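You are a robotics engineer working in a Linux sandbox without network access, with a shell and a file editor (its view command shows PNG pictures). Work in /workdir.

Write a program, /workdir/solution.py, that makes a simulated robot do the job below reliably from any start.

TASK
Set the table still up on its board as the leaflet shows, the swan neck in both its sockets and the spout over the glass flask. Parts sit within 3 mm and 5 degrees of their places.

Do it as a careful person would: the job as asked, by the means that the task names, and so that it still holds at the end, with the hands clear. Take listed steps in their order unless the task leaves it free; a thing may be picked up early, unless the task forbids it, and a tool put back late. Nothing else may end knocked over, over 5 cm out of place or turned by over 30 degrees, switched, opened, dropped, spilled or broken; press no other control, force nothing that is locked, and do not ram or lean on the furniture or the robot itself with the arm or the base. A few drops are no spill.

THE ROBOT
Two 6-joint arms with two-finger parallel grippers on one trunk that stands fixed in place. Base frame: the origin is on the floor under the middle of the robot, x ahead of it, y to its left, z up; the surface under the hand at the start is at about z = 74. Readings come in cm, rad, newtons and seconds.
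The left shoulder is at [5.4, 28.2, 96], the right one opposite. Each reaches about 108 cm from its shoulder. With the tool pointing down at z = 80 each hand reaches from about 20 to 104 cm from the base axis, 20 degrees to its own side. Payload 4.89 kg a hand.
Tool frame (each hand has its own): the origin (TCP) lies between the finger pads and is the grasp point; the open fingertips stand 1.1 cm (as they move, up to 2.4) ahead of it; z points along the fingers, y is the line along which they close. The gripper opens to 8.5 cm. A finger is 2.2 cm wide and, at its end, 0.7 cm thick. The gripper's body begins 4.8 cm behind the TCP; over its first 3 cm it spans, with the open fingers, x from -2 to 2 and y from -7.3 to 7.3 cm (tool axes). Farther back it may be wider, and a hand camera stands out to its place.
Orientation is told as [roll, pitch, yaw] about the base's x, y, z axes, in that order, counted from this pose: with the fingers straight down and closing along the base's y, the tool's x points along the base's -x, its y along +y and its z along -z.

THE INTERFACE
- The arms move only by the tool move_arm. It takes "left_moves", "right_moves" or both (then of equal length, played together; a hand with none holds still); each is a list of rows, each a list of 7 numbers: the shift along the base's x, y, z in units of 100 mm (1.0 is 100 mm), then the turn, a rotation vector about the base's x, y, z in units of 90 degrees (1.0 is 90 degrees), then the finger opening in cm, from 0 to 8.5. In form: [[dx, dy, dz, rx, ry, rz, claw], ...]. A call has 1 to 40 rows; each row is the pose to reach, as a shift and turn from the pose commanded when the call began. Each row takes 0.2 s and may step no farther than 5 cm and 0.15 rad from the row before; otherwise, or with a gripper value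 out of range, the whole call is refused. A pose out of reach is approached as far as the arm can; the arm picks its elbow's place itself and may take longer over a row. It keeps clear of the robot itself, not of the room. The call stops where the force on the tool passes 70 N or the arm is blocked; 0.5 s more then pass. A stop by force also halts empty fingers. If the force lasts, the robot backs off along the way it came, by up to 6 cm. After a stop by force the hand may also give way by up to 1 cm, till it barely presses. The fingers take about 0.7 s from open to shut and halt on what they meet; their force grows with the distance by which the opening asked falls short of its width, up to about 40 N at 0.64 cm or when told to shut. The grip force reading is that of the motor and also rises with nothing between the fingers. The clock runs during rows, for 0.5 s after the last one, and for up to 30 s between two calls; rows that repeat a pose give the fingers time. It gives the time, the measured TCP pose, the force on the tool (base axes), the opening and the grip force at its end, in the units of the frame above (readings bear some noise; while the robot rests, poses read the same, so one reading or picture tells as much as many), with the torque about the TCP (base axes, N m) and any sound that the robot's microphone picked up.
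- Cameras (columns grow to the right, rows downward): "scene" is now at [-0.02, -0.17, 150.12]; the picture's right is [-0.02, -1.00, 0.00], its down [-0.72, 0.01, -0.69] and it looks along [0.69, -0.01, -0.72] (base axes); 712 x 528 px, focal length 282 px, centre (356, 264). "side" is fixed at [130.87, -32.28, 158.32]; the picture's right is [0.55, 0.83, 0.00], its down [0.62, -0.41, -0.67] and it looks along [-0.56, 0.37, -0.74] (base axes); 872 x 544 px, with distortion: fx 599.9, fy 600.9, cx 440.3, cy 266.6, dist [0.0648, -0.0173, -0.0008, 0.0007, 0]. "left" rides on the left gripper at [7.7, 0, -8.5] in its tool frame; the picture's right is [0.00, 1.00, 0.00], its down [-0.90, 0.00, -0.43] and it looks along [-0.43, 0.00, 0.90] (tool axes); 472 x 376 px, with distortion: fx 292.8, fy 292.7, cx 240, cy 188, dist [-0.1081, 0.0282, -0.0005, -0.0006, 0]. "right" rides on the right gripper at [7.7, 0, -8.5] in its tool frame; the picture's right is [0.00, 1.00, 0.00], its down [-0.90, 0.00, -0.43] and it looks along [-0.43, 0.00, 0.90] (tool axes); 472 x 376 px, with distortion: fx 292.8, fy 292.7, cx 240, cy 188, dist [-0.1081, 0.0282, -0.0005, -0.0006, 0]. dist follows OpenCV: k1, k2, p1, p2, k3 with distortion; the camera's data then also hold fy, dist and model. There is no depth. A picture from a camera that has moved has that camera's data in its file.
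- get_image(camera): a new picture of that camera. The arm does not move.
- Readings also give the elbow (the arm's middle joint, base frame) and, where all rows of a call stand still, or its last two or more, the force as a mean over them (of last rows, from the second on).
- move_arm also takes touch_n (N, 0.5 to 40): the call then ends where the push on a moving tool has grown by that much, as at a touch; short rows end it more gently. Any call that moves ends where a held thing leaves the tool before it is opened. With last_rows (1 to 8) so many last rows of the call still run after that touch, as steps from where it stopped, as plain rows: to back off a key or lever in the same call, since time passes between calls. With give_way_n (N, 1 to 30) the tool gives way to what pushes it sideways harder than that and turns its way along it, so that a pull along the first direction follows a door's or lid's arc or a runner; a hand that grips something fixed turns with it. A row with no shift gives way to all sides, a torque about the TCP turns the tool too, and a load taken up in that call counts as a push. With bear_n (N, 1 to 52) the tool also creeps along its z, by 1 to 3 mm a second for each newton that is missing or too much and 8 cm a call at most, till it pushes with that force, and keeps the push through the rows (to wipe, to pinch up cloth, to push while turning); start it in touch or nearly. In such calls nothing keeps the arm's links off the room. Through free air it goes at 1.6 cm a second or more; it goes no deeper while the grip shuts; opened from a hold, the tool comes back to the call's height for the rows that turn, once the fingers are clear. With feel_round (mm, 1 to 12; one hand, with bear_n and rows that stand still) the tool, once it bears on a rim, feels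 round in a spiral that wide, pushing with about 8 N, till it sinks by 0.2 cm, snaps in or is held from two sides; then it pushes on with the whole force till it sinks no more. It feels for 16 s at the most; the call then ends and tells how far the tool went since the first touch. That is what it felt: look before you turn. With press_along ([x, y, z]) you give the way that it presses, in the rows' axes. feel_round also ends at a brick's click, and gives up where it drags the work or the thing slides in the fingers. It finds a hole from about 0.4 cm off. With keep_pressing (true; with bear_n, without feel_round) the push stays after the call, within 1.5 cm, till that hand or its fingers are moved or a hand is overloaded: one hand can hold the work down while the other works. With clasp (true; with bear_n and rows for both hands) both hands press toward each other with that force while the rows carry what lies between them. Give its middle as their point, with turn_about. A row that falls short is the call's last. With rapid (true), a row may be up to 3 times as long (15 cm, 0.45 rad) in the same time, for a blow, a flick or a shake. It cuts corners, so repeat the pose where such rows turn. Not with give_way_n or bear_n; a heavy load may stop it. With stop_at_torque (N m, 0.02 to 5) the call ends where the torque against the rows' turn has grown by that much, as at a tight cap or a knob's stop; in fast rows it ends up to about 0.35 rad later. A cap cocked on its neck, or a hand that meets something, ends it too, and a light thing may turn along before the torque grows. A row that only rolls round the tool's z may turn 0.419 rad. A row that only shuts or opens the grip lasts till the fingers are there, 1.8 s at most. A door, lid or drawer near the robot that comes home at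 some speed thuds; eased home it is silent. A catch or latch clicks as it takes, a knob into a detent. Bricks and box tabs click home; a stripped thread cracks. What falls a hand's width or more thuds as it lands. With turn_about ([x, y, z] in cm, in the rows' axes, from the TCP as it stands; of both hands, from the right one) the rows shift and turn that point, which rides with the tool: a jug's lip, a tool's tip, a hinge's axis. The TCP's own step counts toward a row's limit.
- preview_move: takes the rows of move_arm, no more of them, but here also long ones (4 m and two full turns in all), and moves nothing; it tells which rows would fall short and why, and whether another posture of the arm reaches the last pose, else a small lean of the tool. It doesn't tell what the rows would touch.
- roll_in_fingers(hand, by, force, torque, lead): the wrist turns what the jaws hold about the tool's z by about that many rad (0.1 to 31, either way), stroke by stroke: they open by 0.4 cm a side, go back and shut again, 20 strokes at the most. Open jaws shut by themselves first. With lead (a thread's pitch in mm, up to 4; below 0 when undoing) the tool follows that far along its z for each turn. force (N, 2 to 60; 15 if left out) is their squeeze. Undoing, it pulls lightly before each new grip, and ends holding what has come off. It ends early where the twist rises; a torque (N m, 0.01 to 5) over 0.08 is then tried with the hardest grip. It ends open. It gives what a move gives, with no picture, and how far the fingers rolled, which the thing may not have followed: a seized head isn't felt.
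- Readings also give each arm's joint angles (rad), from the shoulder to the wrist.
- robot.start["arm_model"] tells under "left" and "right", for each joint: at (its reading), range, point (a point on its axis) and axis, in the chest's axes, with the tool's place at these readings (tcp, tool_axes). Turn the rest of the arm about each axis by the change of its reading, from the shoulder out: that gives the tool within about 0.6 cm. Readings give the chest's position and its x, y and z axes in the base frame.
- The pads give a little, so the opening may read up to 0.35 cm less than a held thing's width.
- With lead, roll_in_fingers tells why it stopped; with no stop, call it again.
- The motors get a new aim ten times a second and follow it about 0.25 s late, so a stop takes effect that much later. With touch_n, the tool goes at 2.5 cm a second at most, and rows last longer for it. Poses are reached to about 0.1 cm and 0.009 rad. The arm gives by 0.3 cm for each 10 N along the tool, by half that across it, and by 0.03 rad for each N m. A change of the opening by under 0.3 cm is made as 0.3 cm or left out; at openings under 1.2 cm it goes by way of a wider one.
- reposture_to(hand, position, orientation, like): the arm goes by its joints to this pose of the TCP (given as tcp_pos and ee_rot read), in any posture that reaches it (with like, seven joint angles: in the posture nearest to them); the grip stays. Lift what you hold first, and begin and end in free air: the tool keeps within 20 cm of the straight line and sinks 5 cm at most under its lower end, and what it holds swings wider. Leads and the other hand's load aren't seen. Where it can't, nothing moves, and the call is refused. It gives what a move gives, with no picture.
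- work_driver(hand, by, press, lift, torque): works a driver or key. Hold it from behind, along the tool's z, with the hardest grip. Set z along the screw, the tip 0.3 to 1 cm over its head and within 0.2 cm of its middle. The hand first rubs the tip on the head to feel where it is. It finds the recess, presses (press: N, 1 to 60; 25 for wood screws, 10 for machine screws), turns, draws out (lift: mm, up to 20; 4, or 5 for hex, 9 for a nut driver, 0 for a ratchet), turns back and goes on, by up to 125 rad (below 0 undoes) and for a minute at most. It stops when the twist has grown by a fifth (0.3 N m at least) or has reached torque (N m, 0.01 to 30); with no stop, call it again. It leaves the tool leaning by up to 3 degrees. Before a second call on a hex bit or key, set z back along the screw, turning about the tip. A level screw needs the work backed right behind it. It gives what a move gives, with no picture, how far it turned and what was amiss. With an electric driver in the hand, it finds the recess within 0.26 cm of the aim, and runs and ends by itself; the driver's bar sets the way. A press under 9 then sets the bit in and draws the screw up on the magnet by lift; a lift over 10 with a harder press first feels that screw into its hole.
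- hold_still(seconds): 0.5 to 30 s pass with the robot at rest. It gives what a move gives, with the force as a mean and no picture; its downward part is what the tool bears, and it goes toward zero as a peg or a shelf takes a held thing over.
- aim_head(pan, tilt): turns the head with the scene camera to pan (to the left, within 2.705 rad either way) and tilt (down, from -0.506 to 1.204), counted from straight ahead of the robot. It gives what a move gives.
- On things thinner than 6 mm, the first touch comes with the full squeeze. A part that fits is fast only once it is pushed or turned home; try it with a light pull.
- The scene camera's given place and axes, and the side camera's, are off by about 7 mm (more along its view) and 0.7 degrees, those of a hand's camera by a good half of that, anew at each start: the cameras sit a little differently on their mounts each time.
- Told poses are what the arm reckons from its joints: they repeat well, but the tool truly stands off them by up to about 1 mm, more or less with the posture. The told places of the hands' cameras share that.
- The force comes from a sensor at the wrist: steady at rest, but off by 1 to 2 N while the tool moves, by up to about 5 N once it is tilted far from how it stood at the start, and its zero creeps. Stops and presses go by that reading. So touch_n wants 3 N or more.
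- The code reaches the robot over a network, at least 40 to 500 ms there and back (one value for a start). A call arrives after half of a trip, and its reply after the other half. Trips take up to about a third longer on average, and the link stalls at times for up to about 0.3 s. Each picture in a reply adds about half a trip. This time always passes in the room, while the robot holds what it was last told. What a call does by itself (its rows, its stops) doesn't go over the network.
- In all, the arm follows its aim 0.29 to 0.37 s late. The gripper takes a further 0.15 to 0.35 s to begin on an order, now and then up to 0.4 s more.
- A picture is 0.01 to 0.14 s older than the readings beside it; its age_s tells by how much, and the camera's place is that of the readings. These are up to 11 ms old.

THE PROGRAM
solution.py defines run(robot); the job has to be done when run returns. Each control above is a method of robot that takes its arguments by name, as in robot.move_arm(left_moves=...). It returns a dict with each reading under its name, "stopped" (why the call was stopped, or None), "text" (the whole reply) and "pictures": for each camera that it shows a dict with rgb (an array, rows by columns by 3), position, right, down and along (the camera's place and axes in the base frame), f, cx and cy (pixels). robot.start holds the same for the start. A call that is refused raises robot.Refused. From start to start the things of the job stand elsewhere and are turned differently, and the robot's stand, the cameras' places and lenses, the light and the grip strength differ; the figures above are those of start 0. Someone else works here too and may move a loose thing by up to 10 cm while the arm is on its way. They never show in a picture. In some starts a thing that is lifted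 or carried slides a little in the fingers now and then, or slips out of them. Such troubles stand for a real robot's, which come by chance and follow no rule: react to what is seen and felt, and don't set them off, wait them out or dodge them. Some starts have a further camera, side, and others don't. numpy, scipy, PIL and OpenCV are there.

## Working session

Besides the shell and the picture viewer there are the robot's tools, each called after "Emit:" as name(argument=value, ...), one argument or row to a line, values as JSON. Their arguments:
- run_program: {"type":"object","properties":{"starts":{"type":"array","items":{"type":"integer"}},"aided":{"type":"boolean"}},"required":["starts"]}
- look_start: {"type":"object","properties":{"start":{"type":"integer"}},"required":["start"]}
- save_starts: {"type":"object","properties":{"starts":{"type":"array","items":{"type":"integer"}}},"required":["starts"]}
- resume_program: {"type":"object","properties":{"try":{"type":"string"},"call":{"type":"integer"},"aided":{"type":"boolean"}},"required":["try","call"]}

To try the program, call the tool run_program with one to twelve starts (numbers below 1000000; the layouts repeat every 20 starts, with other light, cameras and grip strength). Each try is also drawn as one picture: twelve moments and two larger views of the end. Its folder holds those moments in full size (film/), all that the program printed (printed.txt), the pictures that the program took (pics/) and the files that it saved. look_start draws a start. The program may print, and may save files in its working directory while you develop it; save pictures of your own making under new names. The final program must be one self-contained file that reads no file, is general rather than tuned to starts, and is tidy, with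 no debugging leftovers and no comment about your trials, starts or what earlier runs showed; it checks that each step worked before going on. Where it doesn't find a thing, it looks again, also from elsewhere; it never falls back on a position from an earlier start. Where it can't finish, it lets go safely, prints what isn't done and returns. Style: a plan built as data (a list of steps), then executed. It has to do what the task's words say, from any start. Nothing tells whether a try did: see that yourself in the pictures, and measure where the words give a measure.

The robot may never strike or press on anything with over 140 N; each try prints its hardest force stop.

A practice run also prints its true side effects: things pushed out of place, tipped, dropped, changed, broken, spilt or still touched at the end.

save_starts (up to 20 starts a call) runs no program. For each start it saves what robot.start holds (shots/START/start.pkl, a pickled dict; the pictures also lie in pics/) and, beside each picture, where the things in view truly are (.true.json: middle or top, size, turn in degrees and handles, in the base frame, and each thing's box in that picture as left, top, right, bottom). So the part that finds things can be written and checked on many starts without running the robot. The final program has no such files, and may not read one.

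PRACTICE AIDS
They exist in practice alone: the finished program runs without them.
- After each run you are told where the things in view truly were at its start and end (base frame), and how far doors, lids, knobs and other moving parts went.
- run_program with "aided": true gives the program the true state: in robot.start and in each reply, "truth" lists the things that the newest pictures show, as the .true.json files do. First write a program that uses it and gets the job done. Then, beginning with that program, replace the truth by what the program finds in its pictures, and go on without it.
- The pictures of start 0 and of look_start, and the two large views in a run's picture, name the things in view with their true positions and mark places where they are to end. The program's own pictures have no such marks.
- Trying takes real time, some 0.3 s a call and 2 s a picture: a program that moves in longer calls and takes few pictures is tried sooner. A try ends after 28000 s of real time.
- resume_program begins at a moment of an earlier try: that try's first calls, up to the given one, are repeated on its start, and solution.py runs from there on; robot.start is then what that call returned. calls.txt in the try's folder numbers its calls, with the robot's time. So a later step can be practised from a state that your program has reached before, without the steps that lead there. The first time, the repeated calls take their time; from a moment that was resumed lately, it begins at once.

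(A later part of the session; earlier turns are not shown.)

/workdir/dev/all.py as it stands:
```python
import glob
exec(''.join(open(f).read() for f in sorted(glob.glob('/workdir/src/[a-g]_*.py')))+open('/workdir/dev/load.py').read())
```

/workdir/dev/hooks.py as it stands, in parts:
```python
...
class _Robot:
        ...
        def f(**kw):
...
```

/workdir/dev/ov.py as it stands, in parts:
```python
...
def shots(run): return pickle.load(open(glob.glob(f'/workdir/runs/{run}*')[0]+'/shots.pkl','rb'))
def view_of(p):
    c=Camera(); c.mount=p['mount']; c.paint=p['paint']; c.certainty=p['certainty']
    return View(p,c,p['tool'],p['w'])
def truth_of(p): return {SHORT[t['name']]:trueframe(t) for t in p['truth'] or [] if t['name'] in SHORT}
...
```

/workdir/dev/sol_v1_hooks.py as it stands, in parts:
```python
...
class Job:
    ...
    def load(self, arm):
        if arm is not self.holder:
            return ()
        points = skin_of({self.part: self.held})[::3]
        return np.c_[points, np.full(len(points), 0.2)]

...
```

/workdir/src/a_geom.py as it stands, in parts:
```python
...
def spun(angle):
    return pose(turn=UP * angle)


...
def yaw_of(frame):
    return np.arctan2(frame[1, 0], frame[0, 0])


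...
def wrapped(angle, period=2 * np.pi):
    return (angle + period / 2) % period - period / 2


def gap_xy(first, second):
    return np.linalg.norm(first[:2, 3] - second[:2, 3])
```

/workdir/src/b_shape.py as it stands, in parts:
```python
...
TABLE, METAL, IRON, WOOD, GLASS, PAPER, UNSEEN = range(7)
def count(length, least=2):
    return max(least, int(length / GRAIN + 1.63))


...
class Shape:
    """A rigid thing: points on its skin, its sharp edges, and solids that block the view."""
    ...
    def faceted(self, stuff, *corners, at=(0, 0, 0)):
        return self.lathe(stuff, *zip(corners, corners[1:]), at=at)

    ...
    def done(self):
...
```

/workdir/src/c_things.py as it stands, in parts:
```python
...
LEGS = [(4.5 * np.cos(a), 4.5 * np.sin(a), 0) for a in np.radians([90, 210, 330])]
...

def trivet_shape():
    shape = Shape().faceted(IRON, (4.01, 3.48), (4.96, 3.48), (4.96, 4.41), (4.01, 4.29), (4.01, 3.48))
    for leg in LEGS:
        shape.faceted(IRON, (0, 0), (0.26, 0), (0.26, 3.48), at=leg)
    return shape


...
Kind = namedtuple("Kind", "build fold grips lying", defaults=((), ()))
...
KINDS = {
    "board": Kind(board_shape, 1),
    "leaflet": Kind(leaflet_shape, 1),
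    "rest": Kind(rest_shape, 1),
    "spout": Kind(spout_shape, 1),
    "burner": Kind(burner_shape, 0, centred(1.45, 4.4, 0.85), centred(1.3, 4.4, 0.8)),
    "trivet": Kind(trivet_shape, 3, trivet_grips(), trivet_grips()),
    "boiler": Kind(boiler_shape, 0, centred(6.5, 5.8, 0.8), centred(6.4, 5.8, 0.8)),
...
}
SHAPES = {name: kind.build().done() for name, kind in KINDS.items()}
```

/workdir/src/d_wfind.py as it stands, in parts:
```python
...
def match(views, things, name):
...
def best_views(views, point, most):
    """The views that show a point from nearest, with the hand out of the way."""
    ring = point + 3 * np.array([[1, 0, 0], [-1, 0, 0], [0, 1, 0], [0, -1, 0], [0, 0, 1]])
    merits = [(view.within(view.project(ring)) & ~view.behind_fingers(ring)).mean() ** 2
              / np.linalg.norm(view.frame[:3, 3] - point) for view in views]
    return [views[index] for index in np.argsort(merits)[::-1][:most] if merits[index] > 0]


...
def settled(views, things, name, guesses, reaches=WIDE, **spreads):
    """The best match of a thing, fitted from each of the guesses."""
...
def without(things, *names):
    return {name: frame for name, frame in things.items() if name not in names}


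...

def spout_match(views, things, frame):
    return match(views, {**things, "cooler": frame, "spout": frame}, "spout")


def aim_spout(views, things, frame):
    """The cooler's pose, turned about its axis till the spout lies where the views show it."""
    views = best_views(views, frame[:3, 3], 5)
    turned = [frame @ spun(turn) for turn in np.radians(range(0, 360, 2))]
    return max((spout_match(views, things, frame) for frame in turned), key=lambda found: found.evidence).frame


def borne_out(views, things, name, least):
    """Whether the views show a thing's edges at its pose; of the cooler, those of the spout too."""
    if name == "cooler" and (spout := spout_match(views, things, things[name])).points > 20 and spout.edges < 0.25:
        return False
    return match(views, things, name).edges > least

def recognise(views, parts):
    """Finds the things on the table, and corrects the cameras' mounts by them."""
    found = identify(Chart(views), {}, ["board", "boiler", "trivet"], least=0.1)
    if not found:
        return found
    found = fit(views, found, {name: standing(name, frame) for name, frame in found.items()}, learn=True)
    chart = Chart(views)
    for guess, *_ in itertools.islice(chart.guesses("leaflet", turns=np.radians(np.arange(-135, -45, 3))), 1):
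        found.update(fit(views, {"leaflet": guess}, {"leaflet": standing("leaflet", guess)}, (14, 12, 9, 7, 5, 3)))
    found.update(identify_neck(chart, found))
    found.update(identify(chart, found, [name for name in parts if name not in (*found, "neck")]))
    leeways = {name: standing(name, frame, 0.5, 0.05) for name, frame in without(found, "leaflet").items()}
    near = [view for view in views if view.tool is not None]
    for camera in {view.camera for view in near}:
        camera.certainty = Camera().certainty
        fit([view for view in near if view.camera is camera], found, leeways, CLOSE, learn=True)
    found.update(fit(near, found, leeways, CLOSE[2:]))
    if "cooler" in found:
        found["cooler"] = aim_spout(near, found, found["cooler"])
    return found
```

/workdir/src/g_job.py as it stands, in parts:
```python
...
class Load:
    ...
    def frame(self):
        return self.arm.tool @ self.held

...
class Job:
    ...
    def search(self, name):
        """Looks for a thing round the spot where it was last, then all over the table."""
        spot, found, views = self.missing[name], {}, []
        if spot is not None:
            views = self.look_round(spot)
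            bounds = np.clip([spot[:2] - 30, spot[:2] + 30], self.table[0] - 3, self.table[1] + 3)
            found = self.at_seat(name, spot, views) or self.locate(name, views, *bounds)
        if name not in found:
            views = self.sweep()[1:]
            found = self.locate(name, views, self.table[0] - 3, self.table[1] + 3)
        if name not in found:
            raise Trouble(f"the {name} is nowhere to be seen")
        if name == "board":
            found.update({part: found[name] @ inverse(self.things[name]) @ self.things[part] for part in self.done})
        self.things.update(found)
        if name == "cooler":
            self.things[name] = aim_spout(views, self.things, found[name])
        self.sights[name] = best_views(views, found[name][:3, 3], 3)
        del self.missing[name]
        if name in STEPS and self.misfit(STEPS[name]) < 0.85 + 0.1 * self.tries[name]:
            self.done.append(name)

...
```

Emit:
run_program(
  starts=[20,21,23,25,27,28,30,32],
  aided=true,
)

```text
start 20: the program ran to its end; ended at 982 s after 358 calls; force stops 0; side effects: none; picture: runs/024_start20/film.png
truly, at the start (base frame, cm): still board middle [83.9, -11.2, 79.1], turned -172.0 degrees; spirit burner middle [55.8, 27.7, 75.7], turned 12.0 degrees; iron trivet middle [82.4, 22.3, 76.2], turned 114.0 degrees; copper boiler middle [65.4, 26.0, 77.5], turned -87.0 degrees; brass sieve middle [61.2, 6.7, 75.7], turned 71.0 degrees; copper column middle [86.4, 39.4, 76.5], turned -179.0 degrees; onion dome middle [59.2, -10.6, 76.9], turned -7.0 degrees; copper cooler middle [60.5, -29.0, 78.5], turned 102.0 degrees; swan neck pipe middle [91.3, -33.7, 80.2], turned -75.0 degrees; glass flask middle [74.9, -28.1, 76.5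], turned -103.0 degrees; pipe rest middle [91.3, -33.7, 77.7], turned -75.0 degrees
truly, at the end (base frame, cm): still board middle [83.9, -10.8, 79.1], turned -171.0 degrees; spirit burner middle [91.8, -9.5, 77.5], turned -9.0 degrees; iron trivet middle [91.8, -9.4, 78.0], turned 69.0 degrees; copper boiler middle [91.7, -9.3, 83.2], turned -112.0 degrees; brass sieve middle [91.8, -9.2, 86.8], turned 62.0 degrees; copper column middle [91.7, -9.3, 88.2], turned 126.0 degrees; onion dome middle [91.7, -9.4, 92.6], turned -1.0 degrees; copper cooler middle [77.3, -11.8, 86.3], turned -171.0 degrees; swan neck pipe middle [87.9, -12.2, 76.5], turned 136.0 degrees; glass flask middle [73.0, -12.5, 78.3], turned -94.0 degrees
Setback: it slipped out of the fingers.
DROP 16/32 h20 -> tilt 96 [88.2, -12.6, 76.6] call 250
Setback: dropped.
Setback: no grip brings the neck to its place.
Setback: no grip brings the neck to its place.
Setback: no grip brings the neck to its place.
Setback: no grip brings the neck to its place.
Setback: the arm did not arrive.
Setback: the arm did not arrive.
Setback: the arm did not arrive.
Setback: the arm did not arrive.
Setback: it slipped out of the fingers.
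Setback: no grip brings the neck to its place.
Setback: no grip brings the neck to its place.
Not in place: neck.
highs | search coo, search nec, search nec, search nec, search nec, search nec, search nec, search nec
final bur 0.05, tri 0.15, boi 0.27, sie 0.35, col 0.27, dom 0.18, fla 0.04, coo 0.06, nec 14.61 y-53 t94

start 21: the program ran to its end; ended at 1010 s after 400 calls; force stops 0; side effects: none; picture: runs/024_start21/film.png
truly, at the start (base frame, cm): still board middle [71.9, 12.3, 79.1], turned 91.0 degrees; spirit burner middle [51.8, 11.8, 75.7], turned -150.0 degrees; iron trivet middle [70.2, 37.1, 76.2], turned -74.0 degrees; copper boiler middle [55.6, 41.8, 77.5], turned 168.0 degrees; brass sieve middle [52.9, 20.2, 75.7], turned -153.0 degrees; copper column middle [71.5, 48.8, 76.5], turned 101.0 degrees; onion dome middle [50.4, -8.9, 76.9], turned -21.0 degrees; copper cooler middle [60.4, -19.9, 78.5], turned -158.0 degrees; swan neck pipe middle [78.8, -14.3, 80.2], turned -98.0 degrees; glass flask middle [58.6, 0.4, 76.5], turned -131.0 degrees; pipe rest middle [78.8, -14.3, 77.7], turned -98.0 degrees; leaflet middle [95.5, 43.1, 87.3], turned -104.0 degrees
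truly, at the end (base frame, cm): still board middle [71.9, 12.3, 79.1], turned 91.0 degrees; spirit burner middle [71.9, 4.2, 77.5], turned -164.0 degrees; iron trivet middle [71.9, 4.3, 78.0], turned -149.0 degrees; copper boiler middle [71.9, 4.3, 83.2], turned 138.0 degrees; brass sieve middle [71.9, 4.3, 86.8], turned -152.0 degrees; copper column middle [71.9, 4.3, 88.2], turned 86.0 degrees; onion dome middle [71.9, 4.3, 92.6], turned -7.0 degrees; copper cooler middle [71.8, 19.1, 86.3], turned 91.0 degrees; swan neck pipe middle [71.9, 10.8, 94.4], turned 90.0 degrees; glass flask middle [71.7, 23.3, 78.3], turned 170.0 degrees
DROP 23/47 h20 -> tilt 97 [79.9, -5.2, 74.8] call 226
Setback: dropped.
Setback: the fingers missed the neck.
DROP 15/35 h5 -> tilt 116 [66.0, -3.9, 75.6] call 304
Setback: dropped.
Setback: the fingers met something at the neck.
The still is set up.
highs | search nec, search nec, search nec, search nec, search nec, slid nec, search nec=done
final bur 0.17, tri 0.14, boi 0.14, sie 0.14, col 0.14, dom 0.14, fla 0.01, coo 0.08, nec 0.03

start 23: the program ran to its end; ended at 783 s after 336 calls; force stops 0; side effects: none; picture: runs/024_start23/film.png
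truly, at the start (base frame, cm): still board middle [76.3, 4.4, 79.1], turned 1.0 degrees; spirit burner middle [51.3, 13.2, 75.7], turned 155.0 degrees; iron trivet middle [74.6, 23.5, 76.2], turned -166.0 degrees; copper boiler middle [55.0, 46.9, 77.5], turned 151.0 degrees; brass sieve middle [51.0, 33.5, 75.7], turned 18.0 degrees; copper column middle [75.9, 49.0, 76.5], turned 7.0 degrees; onion dome middle [56.2, -30.0, 76.9], turned -138.0 degrees; copper cooler middle [61.9, -18.8, 78.5], turned 161.0 degrees; swan neck pipe middle [77.4, -27.3, 80.2], turned -61.0 degrees; glass flask middle [60.1, -6.9, 76.5], turned -28.0 degrees; pipe rest middle [77.4, -27.3, 77.7], turned -61.0 degrees
truly, at the end (base frame, cm): still board middle [76.3, 4.4, 79.1], turned 1.0 degrees; spirit burner middle [68.3, 4.3, 77.5], turned 141.0 degrees; iron trivet middle [68.2, 4.4, 78.0], turned 159.0 degrees; copper boiler middle [68.2, 4.3, 83.2], turned 122.0 degrees; brass sieve middle [68.2, 4.3, 86.8], turned 34.0 degrees; copper column middle [68.3, 4.3, 88.2], turned -23.0 degrees; onion dome middle [68.3, 4.3, 92.6], turned 58.0 degrees; copper cooler middle [83.1, 4.4, 86.3], turned 0.0 degrees; swan neck pipe middle [80.3, -5.0, 74.8], turned -22.0 degrees; glass flask middle [87.3, 4.5, 78.3], turned 2.0 degrees
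Setback: it slipped out of the fingers.
DROP 15/27 h20 -> tilt 97 [80.3, -5.0, 74.8] call 258
Setback: dropped.
Setback: no grip brings the neck to its place.
Setback: no grip brings the neck to its place.
Setback: no grip brings the neck to its place.
Setback: no grip brings the neck to its place.
Setback: no grip brings the neck to its place.
Setback: no grip brings the neck to its place.
Not in place: neck.
highs | search dom, search nec, search nec, search nec, search nec, search nec, search nec
final bur 0.04, tri 0.17 y38, boi 0.11, sie 0.11, col 0.04, dom 0.04, fla 0.09, coo 0.12, nec 19.76 y-23 t97

start 25: the program ran to its end; ended at 1523 s after 701 calls; force stops 0; side effects: none; picture: runs/024_start25/film.png
truly, at the start (base frame, cm): still board middle [92.0, -12.3, 79.1], turned -171.0 degrees; spirit burner middle [65.7, 24.7, 75.7], turned -177.0 degrees; iron trivet middle [77.2, 10.2, 76.2], turned -150.0 degrees; copper boiler middle [56.6, 12.6, 77.5], turned -64.0 degrees; brass sieve middle [65.4, -8.0, 75.7], turned 87.0 degrees; copper column middle [76.0, 31.4, 76.5], turned 98.0 degrees; onion dome middle [53.1, -1.5, 76.9], turned 165.0 degrees; copper cooler middle [55.2, -20.9, 78.5], turned -112.0 degrees; swan neck pipe middle [75.2, -41.4, 80.2], turned -119.0 degrees; glass flask middle [63.4, -42.9, 76.5], turned 163.0 degrees; pipe rest middle [75.2, -41.4, 77.7], turned -119.0 degrees; leaflet middle [101.1, 23.8, 87.3], turned -92.0 degrees
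truly, at the end (base frame, cm): still board middle [92.0, -12.3, 79.1], turned -171.0 degrees; spirit burner middle [99.9, -11.1, 77.5], turned -152.0 degrees; iron trivet middle [99.9, -11.0, 78.0], turned -171.0 degrees; copper boiler middle [99.9, -11.0, 83.2], turned -86.0 degrees; brass sieve middle [99.9, -11.0, 86.8], turned 96.0 degrees; copper column middle [100.0, -11.0, 88.2], turned 79.0 degrees; onion dome middle [100.0, -11.0, 92.6], turned 163.0 degrees; copper cooler middle [85.4, -13.5, 86.3], turned -171.0 degrees; swan neck pipe middle [60.4, 0.3, 74.8], turned 48.0 degrees; glass flask middle [81.2, -14.2, 78.3], turned -171.0 degrees
Setback: the boiler is not where it was.
Setback: it slipped out of the fingers.
DROP 10/28 h20 -> tilt 97 [86.2, -44.4, 74.8] call 295
Setback: dropped.
Setback: the fingers met something at the neck.
Setback: the neck is not where it was.
DROP 4/32 h12 -> tilt 97 [84.7, -46.7, 74.8] call 435
Setback: dropped.
Setback: the neck does not stay over its seat.
Setback: it slipped out of the fingers.
DROP 14/28 h20 -> tilt 97 [75.9, -24.4, 74.8] call 555
Setback: dropped.
Setback: it slipped out of the fingers.
Setback: the fingers met something at the neck.
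Setback: the neck is not where it was.
Setback: the neck is not where it was.
Not in place: neck.
highs tri0.59 tri0.70 nec2.71 | slid tri, search tri=done, search boi, search dom, search nec, search nec, search nec, search nec, slid nec, search nec, search nec, slid nec, slid nec, slid nec, search nec, slid nec, slid nec, slid nec, search nec, search nec, search nec, search nec, search nec, search nec, search nec
final bur 0.05, tri 0.05, boi 0.05, sie 0.05, col 0.11, dom 0.11, fla 0.19, coo 0.15, nec 38.98 y-141 t97

start 27: the program ran to its end; ended at 1257 s after 488 calls; force stops 0; side effects: none; picture: runs/024_start27/film.png
truly, at the start (base frame, cm): still board middle [88.7, 4.5, 79.1], turned 20.0 degrees; spirit burner middle [66.1, 13.6, 75.7], turned -117.0 degrees; iron trivet middle [70.5, 25.0, 76.2], turned -21.0 degrees; copper boiler middle [71.4, 50.5, 77.5], turned 123.0 degrees; brass sieve middle [57.5, 42.4, 75.7], turned -132.0 degrees; copper column middle [91.4, 39.9, 76.5], turned 83.0 degrees; onion dome middle [61.2, -3.1, 76.9], turned 150.0 degrees; copper cooler middle [67.9, -30.2, 78.5], turned -139.0 degrees; swan neck pipe middle [87.1, -21.9, 80.2], turned -80.0 degrees; glass flask middle [57.8, 13.7, 76.5], turned -124.0 degrees; pipe rest middle [87.1, -21.9, 77.7], turned -80.0 degrees
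truly, at the end (base frame, cm): still board middle [88.7, 4.5, 79.1], turned 20.0 degrees; spirit burner middle [81.1, 1.9, 77.5], turned -141.0 degrees; iron trivet middle [81.1, 1.8, 78.0], turned -100.0 degrees; copper boiler middle [81.1, 1.8, 83.2], turned 83.0 degrees; brass sieve middle [81.0, 1.9, 86.8], turned -171.0 degrees; copper column middle [81.0, 1.9, 88.2], turned 58.0 degrees; onion dome middle [81.1, 1.9, 92.6], turned 155.0 degrees; copper cooler middle [95.0, 6.8, 86.3], turned 20.0 degrees; swan neck pipe middle [87.2, 4.1, 94.4], turned 20.0 degrees; glass flask middle [99.0, 8.2, 78.3], turned 91.0 degrees
DROP 10/32 h20 -> tilt 4 [87.2, -22.0, 80.9] call 249
Setback: dropped.
DROP 12/33 h20 -> tilt 97 [77.6, -20.2, 74.8] call 278
Setback: dropped.
DROP 13/33 h20 -> tilt 97 [94.3, -12.2, 74.8] call 379
Setback: dropped.
The still is set up.
highs | slid bur, search bur=done, slid coo, search coo=done, search nec, search nec, search nec, slid nec, slid nec, slid nec, search nec, search nec, search nec, slid nec, slid nec, search nec=done
final bur 0.16, tri 0.09, boi 0.09, sie 0.23, col 0.23, dom 0.16, fla 0.07, coo 0.01, nec 0.14

start 28: the program ran to its end; ended at 872 s after 357 calls; force stops 0; side effects: none; picture: runs/024_start28/film.png
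truly, at the start (base frame, cm): still board middle [70.7, -8.8, 79.1], turned 6.0 degrees; spirit burner middle [58.5, 3.6, 75.7], turned 77.0 degrees; iron trivet middle [69.5, 25.5, 76.2], turned -124.0 degrees; copper boiler middle [56.5, 40.2, 77.5], turned 86.0 degrees; brass sieve middle [54.8, 17.9, 75.7], turned -128.0 degrees; copper column middle [68.8, 39.6, 76.5], turned 165.0 degrees; onion dome middle [46.7, -12.8, 76.9], turned -154.0 degrees; copper cooler middle [56.3, -34.2, 78.5], turned 81.0 degrees; swan neck pipe middle [66.6, -27.6, 80.2], turned -77.0 degrees; glass flask middle [47.0, -38.2, 76.5], turned 114.0 degrees; pipe rest middle [66.6, -27.6, 77.7], turned -77.0 degrees; leaflet middle [91.9, 30.8, 87.3], turned -100.0 degrees
truly, at the end (base frame, cm): still board middle [70.7, -8.8, 79.1], turned 6.0 degrees; spirit burner middle [62.8, -9.5, 77.5], turned 53.0 degrees; iron trivet middle [62.8, -9.5, 78.0], turned -114.0 degrees; copper boiler middle [62.7, -9.5, 83.2], turned 32.0 degrees; brass sieve middle [62.7, -9.5, 86.8], turned -122.0 degrees; copper column middle [62.8, -9.5, 88.2], turned 126.0 degrees; onion dome middle [62.8, -9.5, 92.6], turned -148.0 degrees; copper cooler middle [77.4, -8.1, 86.3], turned 7.0 degrees; swan neck pipe middle [67.4, -11.8, 76.5], turned 37.0 degrees; glass flask middle [81.6, -7.6, 78.3], turned 140.0 degrees
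DROP 10/30 h20 -> tilt 0 [66.6, -27.6, 80.2] call 221
Setback: dropped.
DROP 0/30 h5 -> tilt 0 [66.5, -27.6, 80.2] call 250
Setback: dropped.
DROP 16/30 h20 -> tilt 92 [67.4, -11.8, 76.5] call 279
Setback: dropped.
Setback: no grip brings the neck to its place.
Setback: no grip brings the neck to its place.
Setback: no grip brings the neck to its place.
Setback: no grip brings the neck to its place.
Setback: no grip brings the neck to its place.
Setback: no grip brings the neck to its place.
Not in place: neck.
highs | search nec, search nec, search nec, search nec, search nec, search nec, search nec, search nec
final bur 0.15, tri 0.15, boi 0.14, sie 0.14, col 0.15, dom 0.15, fla 0.06, coo 0.04, nec 14.69 y31 t92

start 30: the program ran to its end; ended at 827 s after 365 calls; force stops 0; side effects: none; picture: runs/024_start30/film.png
truly, at the start (base frame, cm): still board middle [71.1, 4.3, 79.1], turned -96.0 degrees; spirit burner middle [54.7, 16.5, 75.7], turned 25.0 degrees; iron trivet middle [69.7, 36.5, 76.2], turned 97.0 degrees; copper boiler middle [54.0, 34.5, 77.5], turned -86.0 degrees; brass sieve middle [46.9, 13.9, 75.7], turned 68.0 degrees; copper column middle [74.1, 50.0, 76.5], turned 106.0 degrees; onion dome middle [54.0, -3.4, 76.9], turned 105.0 degrees; copper cooler middle [52.2, -40.1, 78.5], turned -71.0 degrees; swan neck pipe middle [70.3, -28.4, 80.2], turned -70.0 degrees; glass flask middle [53.5, -26.2, 76.5], turned 40.0 degrees; pipe rest middle [70.3, -28.4, 77.7], turned -70.0 degrees
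truly, at the end (base frame, cm): still board middle [71.1, 4.3, 79.1], turned -96.0 degrees; spirit burner middle [71.9, 12.2, 77.5], turned 34.0 degrees; iron trivet middle [72.0, 12.2, 78.0], turned 24.0 degrees; copper boiler middle [72.0, 12.3, 83.2], turned -107.0 degrees; brass sieve middle [72.0, 12.2, 86.8], turned 107.0 degrees; copper column middle [72.0, 12.3, 88.2], turned 86.0 degrees; onion dome middle [71.9, 12.3, 92.6], turned 115.0 degrees; copper cooler middle [70.4, -2.4, 86.3], turned -96.0 degrees; swan neck pipe middle [71.2, 5.8, 94.4], turned -96.0 degrees; glass flask middle [70.1, -6.7, 78.3], turned 119.0 degrees
Setback: the flask is not where it was.
DROP 7/28 h17 -> tilt 0 [70.5, -28.3, 80.2] call 237
Setback: dropped.
DROP 2/28 h8 -> tilt 0 [70.4, -28.2, 80.2] call 266
Setback: dropped.
DROP 7/28 h17 -> tilt 0 [70.4, -28.3, 80.2] call 295
Setback: dropped.
The still is set up.
highs | search fla, search nec, search nec, search nec, slid nec, slid nec, search nec=done
final bur 0.07, tri 0.08, boi 0.08, sie 0.08, col 0.08, dom 0.06, fla 0.16, coo 0.02, nec 0.06

start 32: the program ran to its end; ended at 886 s after 405 calls; force stops 0; side effects: none; picture: runs/024_start32/film.png
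truly, at the start (base frame, cm): still board middle [71.3, -2.7, 79.1], turned -86.0 degrees; spirit burner middle [58.3, -14.1, 75.7], turned 70.0 degrees; iron trivet middle [79.6, 20.6, 76.2], turned -96.0 degrees; copper boiler middle [58.9, 24.7, 77.5], turned 59.0 degrees; brass sieve middle [51.9, -4.8, 75.7], turned -34.0 degrees; copper column middle [78.3, 38.0, 76.5], turned -3.0 degrees; onion dome middle [53.8, -22.9, 76.9], turned -170.0 degrees; copper cooler middle [57.6, -39.2, 78.5], turned 138.0 degrees; swan neck pipe middle [77.2, -34.4, 80.2], turned -65.0 degrees; glass flask middle [72.1, -52.7, 76.5], turned -137.0 degrees; pipe rest middle [77.2, -34.4, 77.7], turned -65.0 degrees
truly, at the end (base frame, cm): still board middle [71.3, -2.7, 79.1], turned -86.0 degrees; spirit burner middle [70.7, 5.3, 77.5], turned 78.0 degrees; iron trivet middle [70.8, 5.3, 78.0], turned -86.0 degrees; copper boiler middle [70.7, 5.3, 83.2], turned 33.0 degrees; brass sieve middle [70.7, 5.3, 86.8], turned -46.0 degrees; copper column middle [70.7, 5.3, 88.2], turned -3.0 degrees; onion dome middle [70.7, 5.3, 92.6], turned -151.0 degrees; copper cooler middle [71.8, -9.4, 86.3], turned -86.0 degrees; swan neck pipe middle [71.2, -1.2, 94.4], turned -86.0 degrees; glass flask middle [72.1, -13.5, 78.3], turned -15.0 degrees
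Setback: it slipped out of the fingers.
Setback: it slipped out of the fingers.
DROP 1/28 h7 -> tilt 0 [77.1, -34.3, 80.2] call 277
Setback: dropped.
DROP 0/28 h5 -> tilt 0 [77.1, -34.2, 80.2] call 306
Setback: dropped.
DROP 16/28 h20 -> tilt 97 [77.8, -21.6, 76.0] call 335
Setback: dropped.
The still is set up.
highs | search bur, search coo, search nec, search nec, search nec, slid nec, slid nec, search nec=done
final bur 0.05, tri 0.06, boi 0.05, sie 0.05, col 0.05, dom 0.05, fla 0.18, coo 0.03, nec 0.01
```

```bash
cd /workdir; awk '/== trivet/{f=1} /== sieve/{f=0} f' runs/024_start23/log.txt | sed -E 's/ M \[[^]]*\]//' | cut -c1-220; grep -o "iron trivet[^;]*" runs/024_start23/*.txt | head
```

```text
== trivet
59   move r 15 approach/travel/park t 150.1 [68.17, 4.24, 107.99] F [-0.1, 0.0, -0.7] w 5.48 0.1  
60   move r 20 approach/travel/park t 154.8 [37.99, -62.02, 112.01] F [0.0, -0.6, 0.5] w 8.51 0.1  
61   move l 23 approach/travel t 160.2 [74.32, 27.89, 93.7] F [-0.1, 0.2, -0.8] w 8.51 0.0  
62   look 23 approach TRUE [74.6, 23.5, 76.2] y-166 t0 z74.0
   refind 0 trivet err [0.0, -0.01, -0.04] -46.0 [0.81, 0.86, 0.72, 0.93, 432.0]
63   move l 15 approach/travel t 164.2 [73.58, 27.85, 83.25] F [-0.6, -1.0, -0.5] w 8.51 0.1  
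64   look 24 approach TRUE [74.6, 23.5, 76.2] y-166 t0 z74.0
   refind 0 trivet err [0.02, -0.02, -0.03] -45.7 [0.78, 0.84, 0.68, 0.95, 531.0]
   move left cost 0.9 tilt -0 w 1.0 True
65   move l 1 take t 166.2 [73.57, 27.85, 83.25] F [0.0, -0.7, -0.7] w 3.19 0.0  
66   move l 13 take t 169.6 [73.56, 27.85, 78.64] F [-0.8, -0.1, 0.6] w 3.19 0.1  
67   look 25 take TRUE [74.6, 23.5, 76.2] y-166 t0 z74.0
   refind 0 trivet err [0.03, -0.01, -0.03] -38.3 [0.71, 0.76, 0.62, 0.97, 484.0]
68   move l 1 take t 171.4 [73.56, 27.85, 78.65] F [-1.3, 0.0, 1.6] w 1.12 35.6  
69   hold l 0 take t 172.4 [73.56, 27.85, 78.65] F [-0.9, -0.4, 1.8] w 1.12 35.5  
70   look 26 take TRUE [74.5, 23.5, 76.2] y-166 t0 z74.0
71   move l 7 take t 174.8 [73.53, 27.85, 80.65] F [-0.7, -0.5, -3.0] w 1.12 36.0  TRUE [74.5, 23.5, 78.2] y-166 t0 z76.0 inhand [0.1, -4.5, 2.5]
72   move l 21 seat/hover/travel t 179.8 [69.82, 8.58, 82.57] F [0.3, -0.6, -2.1] w 1.12 36.0  TRUE [68.2, 4.4, 80.1] y159 t0 z77.8 inhand [-0.0, -4.5, 2.5]
73   look 27 seat/hover/line_up/watch TRUE [68.2, 4.4, 80.1] y159 t0 z77.8 inhand [-0.0, -4.5, 2.5]
   line_up trivet err [0.01, 0.0, 0.07] -38.3
74   move l 1 seat/hover t 181.7 [69.92, 8.5, 82.6] F [-0.2, -0.5, -1.5] w 1.12 35.8  TRUE [68.3, 4.4, 80.1] y159 t0 z77.9 inhand [0.0, -4.4, 2.5]
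75   move l 24 seat/lower t 186.6 [69.94, 8.53, 80.47] F [-0.3, -0.8, -1.4] w 1.12 36.5 stopped in row 22 (left hand): touch's line, as far along as the tool got TRUE [68.3, 4.4, 78.0] y159 t0 z75.8 inhand [0.0, -4.4, 2.
76   hold l 0 seat/lower t 187.7 [69.96, 8.53, 80.5] F [-0.3, -0.8, -1.9] w 1.12 36.3  TRUE [68.3, 4.4, 78.0] y159 t0 z75.8 inhand [0.0, -4.5, 2.5]
   lower high -0.07 xy [0.06, 0.04] turn [0.002, 0.0, 0.002]
77   look 28 seat/watch TRUE [68.3, 4.4, 78.0] y159 t0 z75.8 inhand [0.0, -4.5, 2.5]
78   move l 1 seat/let_go t 189.9 [69.91, 8.53, 80.5] F [-0.4, -0.7, -0.2] w 2.24 0.1  
79   hold l 0 seat/let_go t 190.9 [69.91, 8.52, 80.49] F [-0.4, -0.9, -0.1] w 2.24 0.0  
80   move l 8 seat/let_go t 193.3 [69.9, 8.5, 85.29] F [0.6, -0.5, -0.1] w 2.24 0.0  
81   look 29 seat/inspect TRUE [68.2, 4.4, 78.0] y159 t0 z75.8
== boiler
82   move l 20 approach/travel t 198.7 [54.96, 46.87, 96.37] F [0.5, -1.1, -0.1] w 2.24 0.0  
83   look 30 approach TRUE [55.0, 46.9, 77.5] y151 t0 z74.0
   refind 0 boiler err [-0.0, -0.02, 0.0]  [0.8, 0.76, 0.89, 0.94, 477.0]
84   move l 11 approach/travel t 202.0 [55.0, 46.86, 85.89] F [0.3, 0.1, -0.8] w 2.24 0.1  
85   look 31 approach TRUE [55.0, 46.9, 77.5] y151 t0 z74.0
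   refind 0 boiler err [0.02, -0.0, 0.01]  [0.63, 0.61, 0.83, 0.92, 515.0]
   move left cost 0.1 tilt -0 w 5.8 True
86   move l 1 take t 204.0 [54.98, 46.85, 85.89] F [0.4, 0.0, -0.6] w 8.03 0.1  
87   move l 12 take t 207.1 [55.0, 46.88, 81.65] F [-0.3, -1.5, 0.7] w 8.03 0.0  
88   look 32 take TRUE [55.0, 46.9, 77.5] y151 t0 z74.0
   refind 0 boiler err [0.04, 0.0, 0.03]  [0.61, 0.61, 0.81, 0.87, 673.0]
89   move l 1 take t 209.8 [55.01, 46.87, 81.68] F [0.0, 0.6, 0.6] w 5.81 36.3  
90   hold l 0 take t 210.8 [55.01, 46.87, 81.68] F [-0.2, 0.5, 0.6] w 5.81 35.8  
91   look 33 take TRUE [55.0, 46.9, 77.5] y151 t0 z74.0
92   move l 7 take t 213.2 [55.02, 46.88, 83.64] F [-0.4, -1.3, -3.1] w 5.81 35.7  TRUE [55.0, 46.9, 79.5] y151 t0 z76.0 inhand [0.0, 0.0, 4.1]
93   move l 26 seat/hover/travel t 219.4 [68.23, 4.4, 89.94] F [-0.2, -0.1, -2.4] w 5.81 35.5  TRUE [68.2, 4.3, 85.7] y122 t0 z82.2 inhand [0.0, -0.1, 4.2]
94   look 34 seat/hover/line_up/watch TRUE [68.2, 4.3, 85.7] y122 t0 z82.2 inhand [0.0, -0.1, 4.2]
   line_up boiler err [0.03, 0.03, 0.09]  trivet err [0.04, -0.07, 0.08] -37.7
95   move l 1 seat/hover t 221.2 [68.23, 4.41, 89.93] F [-0.1, -0.2, -2.5] w 5.81 35.9  TRUE [68.2, 4.4, 85.7] y122 t0 z82.2 inhand [0.0, -0.0, 4.2]
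96   move l 28 seat/lower t 226.8 [68.18, 4.36, 87.4] F [0.1, -0.5, -2.7] w 5.81 35.8 stopped in row 25 (left hand): touch's line, as far along as the tool got TRUE [68.2, 4.3, 83.2] y122 t0 z79.7 inhand [-0.0, -0.0, 4.2
97   hold l 0 seat/lower t 227.8 [68.19, 4.36, 87.4] F [0.0, -0.5, -2.7] w 5.81 36.1  TRUE [68.2, 4.3, 83.2] y122 t0 z79.7 inhand [-0.0, -0.0, 4.2]
   lower high -0.03 xy [-0.06, 0.01] turn [-0.003, 0.003, 0.0]
98   look 35 seat/watch TRUE [68.2, 4.3, 83.2] y122 t0 z79.7 inhand [-0.0, -0.0, 4.2]
99   move l 1 seat/let_go t 229.7 [68.19, 4.36, 87.41] F [0.0, -0.7, -0.3] w 6.95 0.1  
100   hold l 0 seat/let_go t 230.7 [68.18, 4.36, 87.41] F [-0.2, -0.6, -0.4] w 6.95 0.1  
101   move l 7 seat/let_go t 232.8 [68.24, 4.38, 91.72] F [-0.2, -0.7, -1.0] w 6.95 0.2  
102   look 36 seat/inspect TRUE [68.2, 4.3, 83.2] y122 t0 z79.7
```

```bash
cd /workdir; python dev/ov.py 024_start23 23 24 25 27 28 29
```

```text
(no output)
```

View /workdir/dev/a.png

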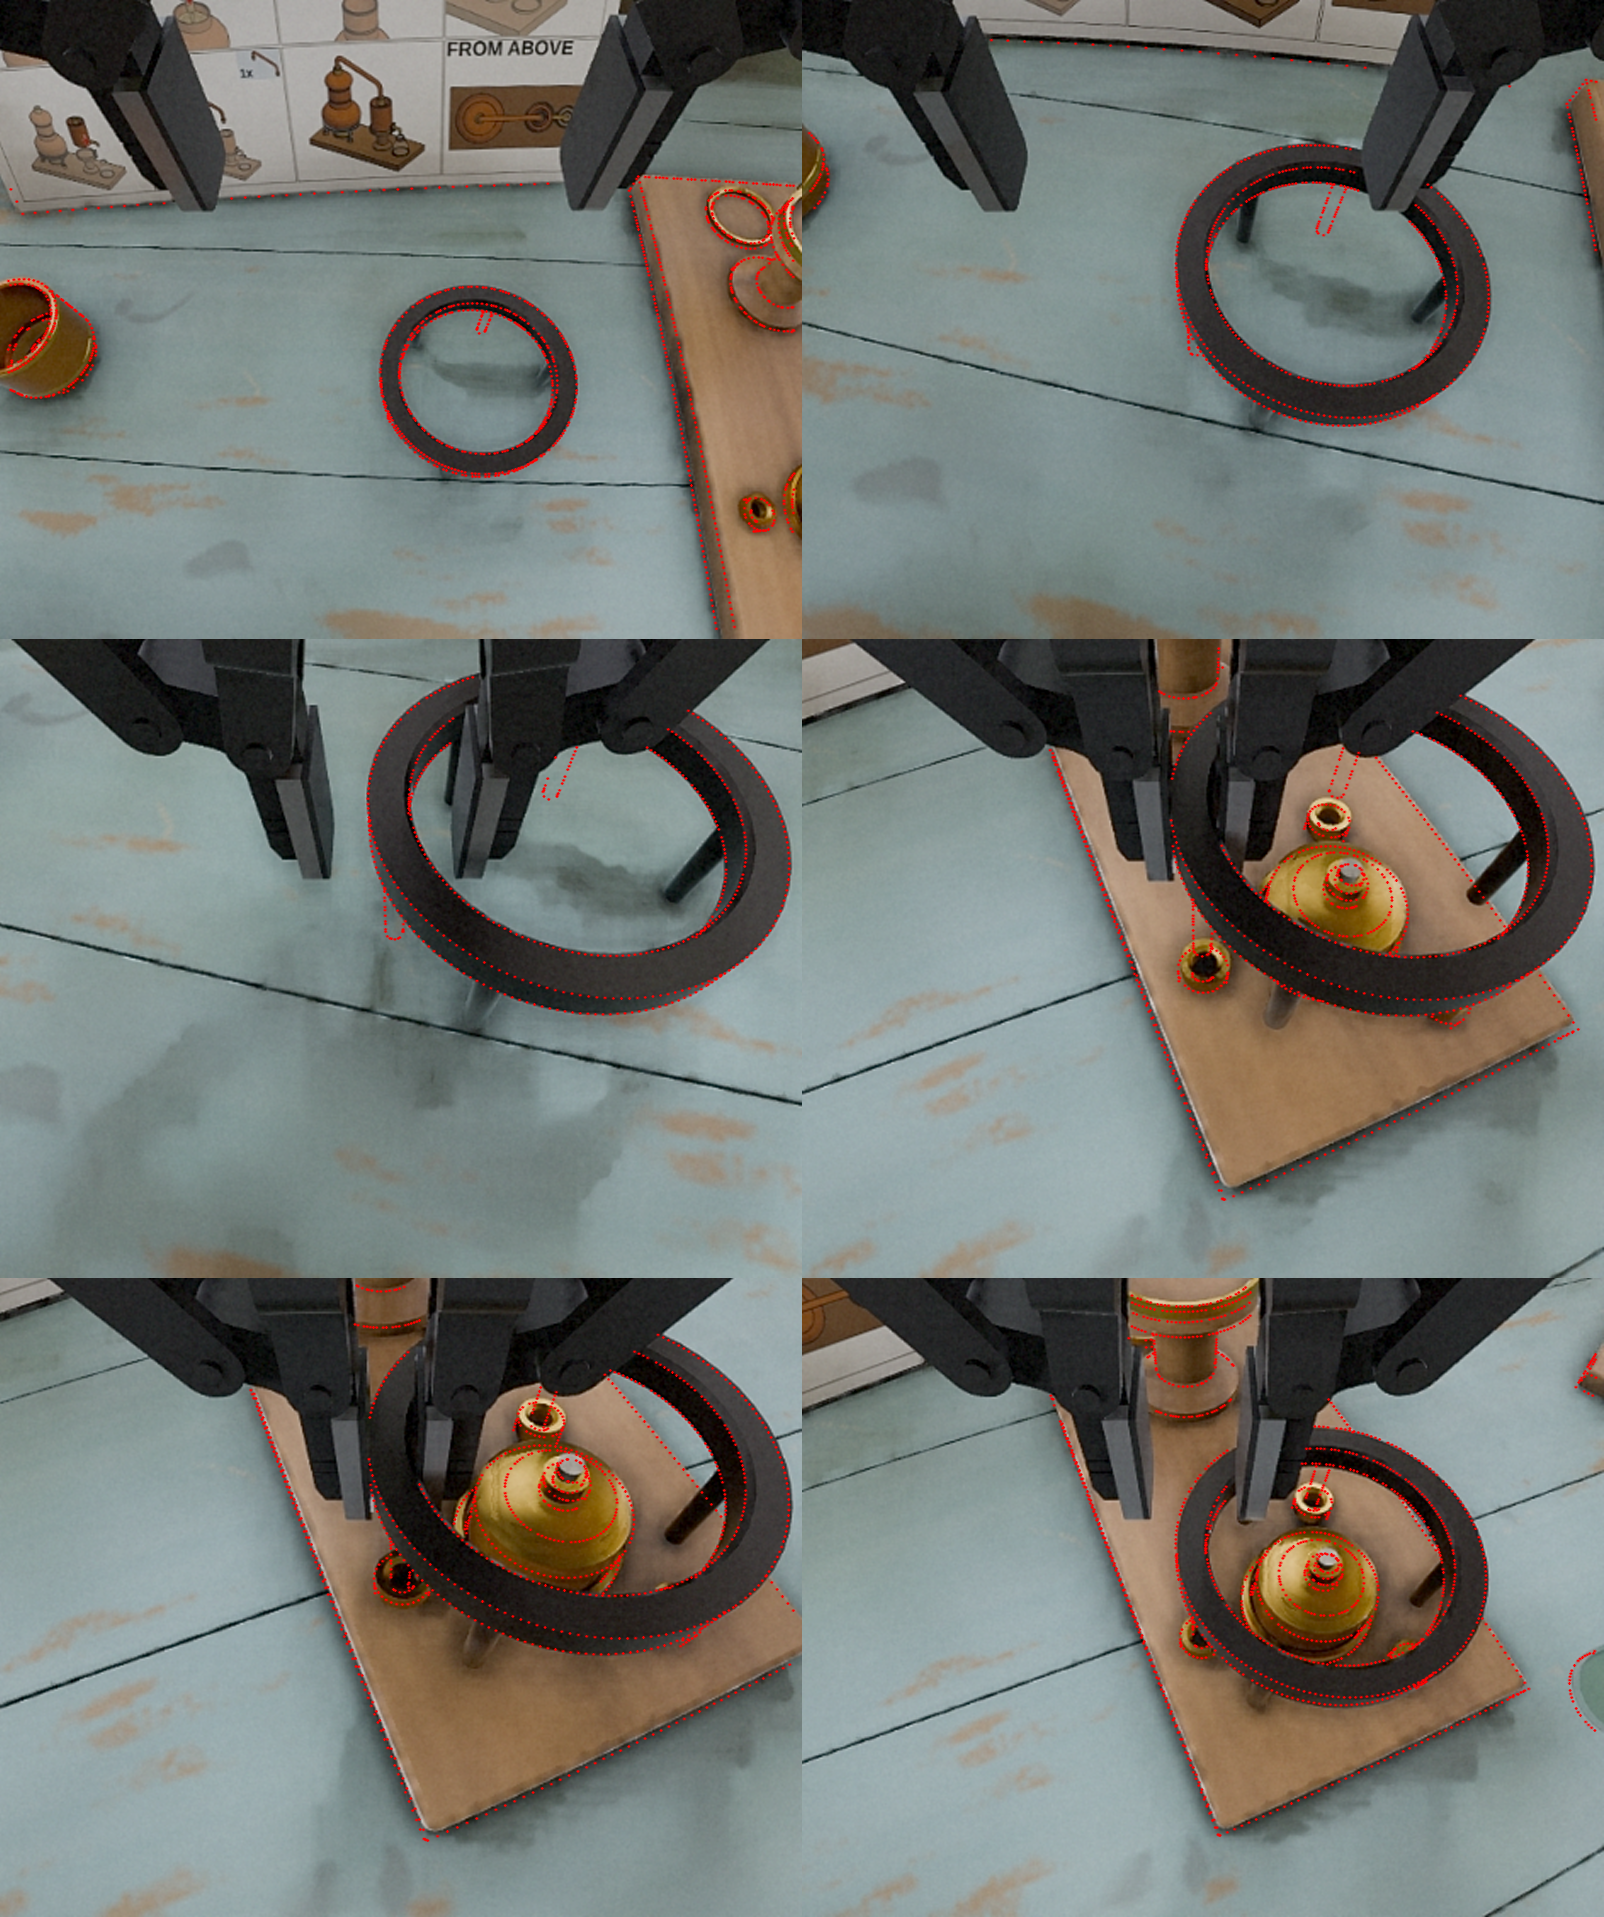

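```bash
cd /workdir; cat > /tmp/ed.py <<'E'
def edit(p,*pairs):
    s=open(p).read()
    for a,b in pairs:
        assert s.count(a)==1,(p,a,s.count(a))
        s=s.replace(a,b)
    open(p,'w').write(s)
E
python - <<'E'
exec(open('/tmp/ed.py').read())
edit('src/c_things.py',
('''def trivet_shape():
    shape = Shape().faceted(IRON, (4.01, 3.48), (4.96, 3.48), (4.96, 4.41), (4.01, 4.29), (4.01, 3.48))
    for leg in LEGS:
        shape.faceted(IRON, (0, 0), (0.26, 0), (0.26, 3.48), at=leg)
    return shape
''','''def legs_shape():
    shape = Shape()
    for leg in LEGS:
        shape.faceted(IRON, (0, 0), (0.26, 0), (0.26, 3.48), at=leg)
    return shape


def trivet_shape():
    return legs_shape().faceted(IRON, (4.01, 3.48), (4.96, 3.48), (4.96, 4.41), (4.01, 4.29), (4.01, 3.48))
'''),
('''    "spout": Kind(spout_shape, 1),
''','''    "spout": Kind(spout_shape, 1),
    "legs": Kind(legs_shape, 3),
'''),
('''SHAPES = {name: kind.build().done() for name, kind in KINDS.items()}
''','''SHAPES = {name: kind.build().done() for name, kind in KINDS.items()}
# The small pieces that alone tell how an otherwise round part is turned.
MARKS = {"cooler": "spout", "trivet": "legs"}
'''))
edit('src/d_wfind.py',
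('''def spout_match(views, things, frame):
    return match(views, {**things, "cooler": frame, "spout": frame}, "spout")


def aim_spout(views, things, frame):
    """The cooler's pose, turned about its axis till the spout lies where the views show it."""
    views = best_views(views, frame[:3, 3], 5)
    turned = [frame @ spun(turn) for turn in np.radians(range(0, 360, 2))]
    return max((spout_match(views, things, frame) for frame in turned), key=lambda found: found.evidence).frame


def borne_out(views, things, name, least):
    """Whether the views show a thing's edges at its pose; of the cooler, those of the spout too."""
    if name == "cooler" and (spout := spout_match(views, things, things[name])).points > 20 and spout.edges < 0.25:
        return False
''','''def mark_match(views, things, name, frame):
    return match(views, {**things, name: frame, MARKS[name]: frame}, MARKS[name])


def aim_mark(views, things, name):
    """A part's pose, turned about its axis till its mark lies where the views show it."""
    views, half = best_views(views, things[name][:3, 3], 6), 180 // KINDS[name].fold
    turned = [things[name] @ spun(turn) for turn in np.radians(range(-half, half, 2))]
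    return max((mark_match(views, things, name, frame) for frame in turned), key=lambda found: found.evidence).frame


def borne_out(views, things, name, least):
    """Whether the views show a thing's edges at its pose, those of its mark too."""
    if name in MARKS and (mark := mark_match(views, things, name, things[name])).points > 20 and mark.edges < 0.25:
        return False
'''),
('''    if "cooler" in found:
        found["cooler"] = aim_spout(near, found, found["cooler"])
''','''    found.update({name: aim_mark(near, found, name) for name in MARKS if name in found})
'''))
edit('src/g_job.py',
('''        if name == "cooler":
            self.things[name] = aim_spout(views, self.things, found[name])
''','''        if name in MARKS:
            self.things[name] = aim_mark(views, self.things, name)
'''))
E
cat > /tmp/t21.py <<'E'
exec(open('dev/ov.py').read())
from collections import defaultdict
D=defaultdict(list); errs=[]
for run in sorted(glob.glob('runs/0*_*')):
    if not os.path.exists(run+'/shots.pkl') or run<'runs/017': continue
    S=pickle.load(open(run+'/shots.pkl','rb'))
    if 'paint' not in S[0]: continue
    first=[p for p in S if p['part']=='burner'][0]; last={p['cam']:p for p in S if p['part'] is not None}
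    sv=[dict(p,mount=last[p['cam']]['mount'],paint=last[p['cam']]['paint']) for p in S if p['part'] is None and p['tool'] is not None and p['cam'] in last]
    tr=[truth_of(p)['trivet'] for p in sv if 'trivet' in truth_of(p)][0]
    V=[view_of(p) for p in sv]; T=first['things']
    e=lambda f:round(np.degrees(wrapped(yaw_of(f)-yaw_of(tr),2*np.pi/3)))
    errs.append((e(T['trivet']),e(aim_mark(V,{**T,'trivet':T['trivet']@spun(.6)},'trivet'))))
    k=0
    for p in S:
        if p['part']=='trivet' and p['tag'] in('approach','take','seat/inspect') and 'trivet' in truth_of(p) and 'trivet' in p['things']:
            tag=p['tag']+(str(k%2) if p['tag']=='approach' else ''); k+=p['tag']=='approach'
            v=view_of(p); f=p['things']['trivet']; t=truth_of(p)['trivet']
            if gap_xy(f,t)>.3: continue
            off=wrapped(yaw_of(t)-yaw_of(f),2*np.pi/3)
            g=f if abs(off)<.1 else f@spun(off)
            g=settled([v],without(p['things'],'trivet'),'trivet',[g]).frame
            m=mark_match([v],p['things'],'trivet',g); D[tag,'right'].append((m.edges,m.points))
            for w in (-.8,-.4,.4,.8):
                h=settled([v],without(p['things'],'trivet'),'trivet',[g@spun(w)]).frame
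                if abs(wrapped(yaw_of(h)-yaw_of(t),2*np.pi/3))>.15:
                    m=mark_match([v],p['things'],'trivet',h); D[tag,'wrong'].append((m.edges,m.points))
print(errs)
for k,v in sorted(D.items()):
    v=np.array(v); print(k,len(v),'edges',np.round(np.percentile(v[:,0],[0,5,25,50,75,95,100]),2),'pts',np.percentile(v[:,1],[0,25,50,100]))
E
python /tmp/t21.py
```

```text
[(0, 1), (0, 0), (0, 1), (0, 1), (0, 0), (0, 0), (0, 0), (0, 0), (0, 0), (0, 0), (0, 1), (0, 0), (0, 0), (0, 0), (0, 0), (0, 0), (0, 1), (0, 0), (0, 0), (0, 0), (0, 0), (0, 0), (0, 0), (0, 0), (0, 0), (0, 0), (0, 0), (0, 1), (0, 0), (0, 0), (0, 0), (1, 1), (0, 1), (-56, 0), (0, 0), (0, 0), (0, 0), (0, 0), (0, 0)]
('approach0', 'right') 40 edges [0.46 0.51 0.58 0.65 0.68 0.75 0.76] pts [19.  26.  35.5 92. ]
('approach0', 'wrong') 159 edges [0.02 0.07 0.13 0.18 0.23 0.3  0.4 ] pts [19.  31.5 36.  75. ]
('approach1', 'right') 36 edges [0.37 0.47 0.62 0.7  0.74 0.78 0.8 ] pts [ 13.    44.75  69.   104.  ]
('approach1', 'wrong') 144 edges [0.   0.06 0.09 0.13 0.18 0.42 0.5 ] pts [ 12.  44.  68. 116.]
('seat/inspect', 'right') 25 edges [0.43 0.48 0.6  0.66 0.69 0.72 0.75] pts [25. 31. 35. 66.]
('seat/inspect', 'wrong') 100 edges [0.04 0.09 0.13 0.17 0.24 0.32 0.39] pts [ 29.    45.75  58.   111.  ]
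('take', 'right') 71 edges [0.35 0.46 0.59 0.64 0.67 0.75 0.78] pts [ 33.  59.  66. 115.]
('take', 'wrong') 284 edges [0.02 0.05 0.08 0.11 0.14 0.23 0.41] pts [ 25.  58.  70. 130.]
```

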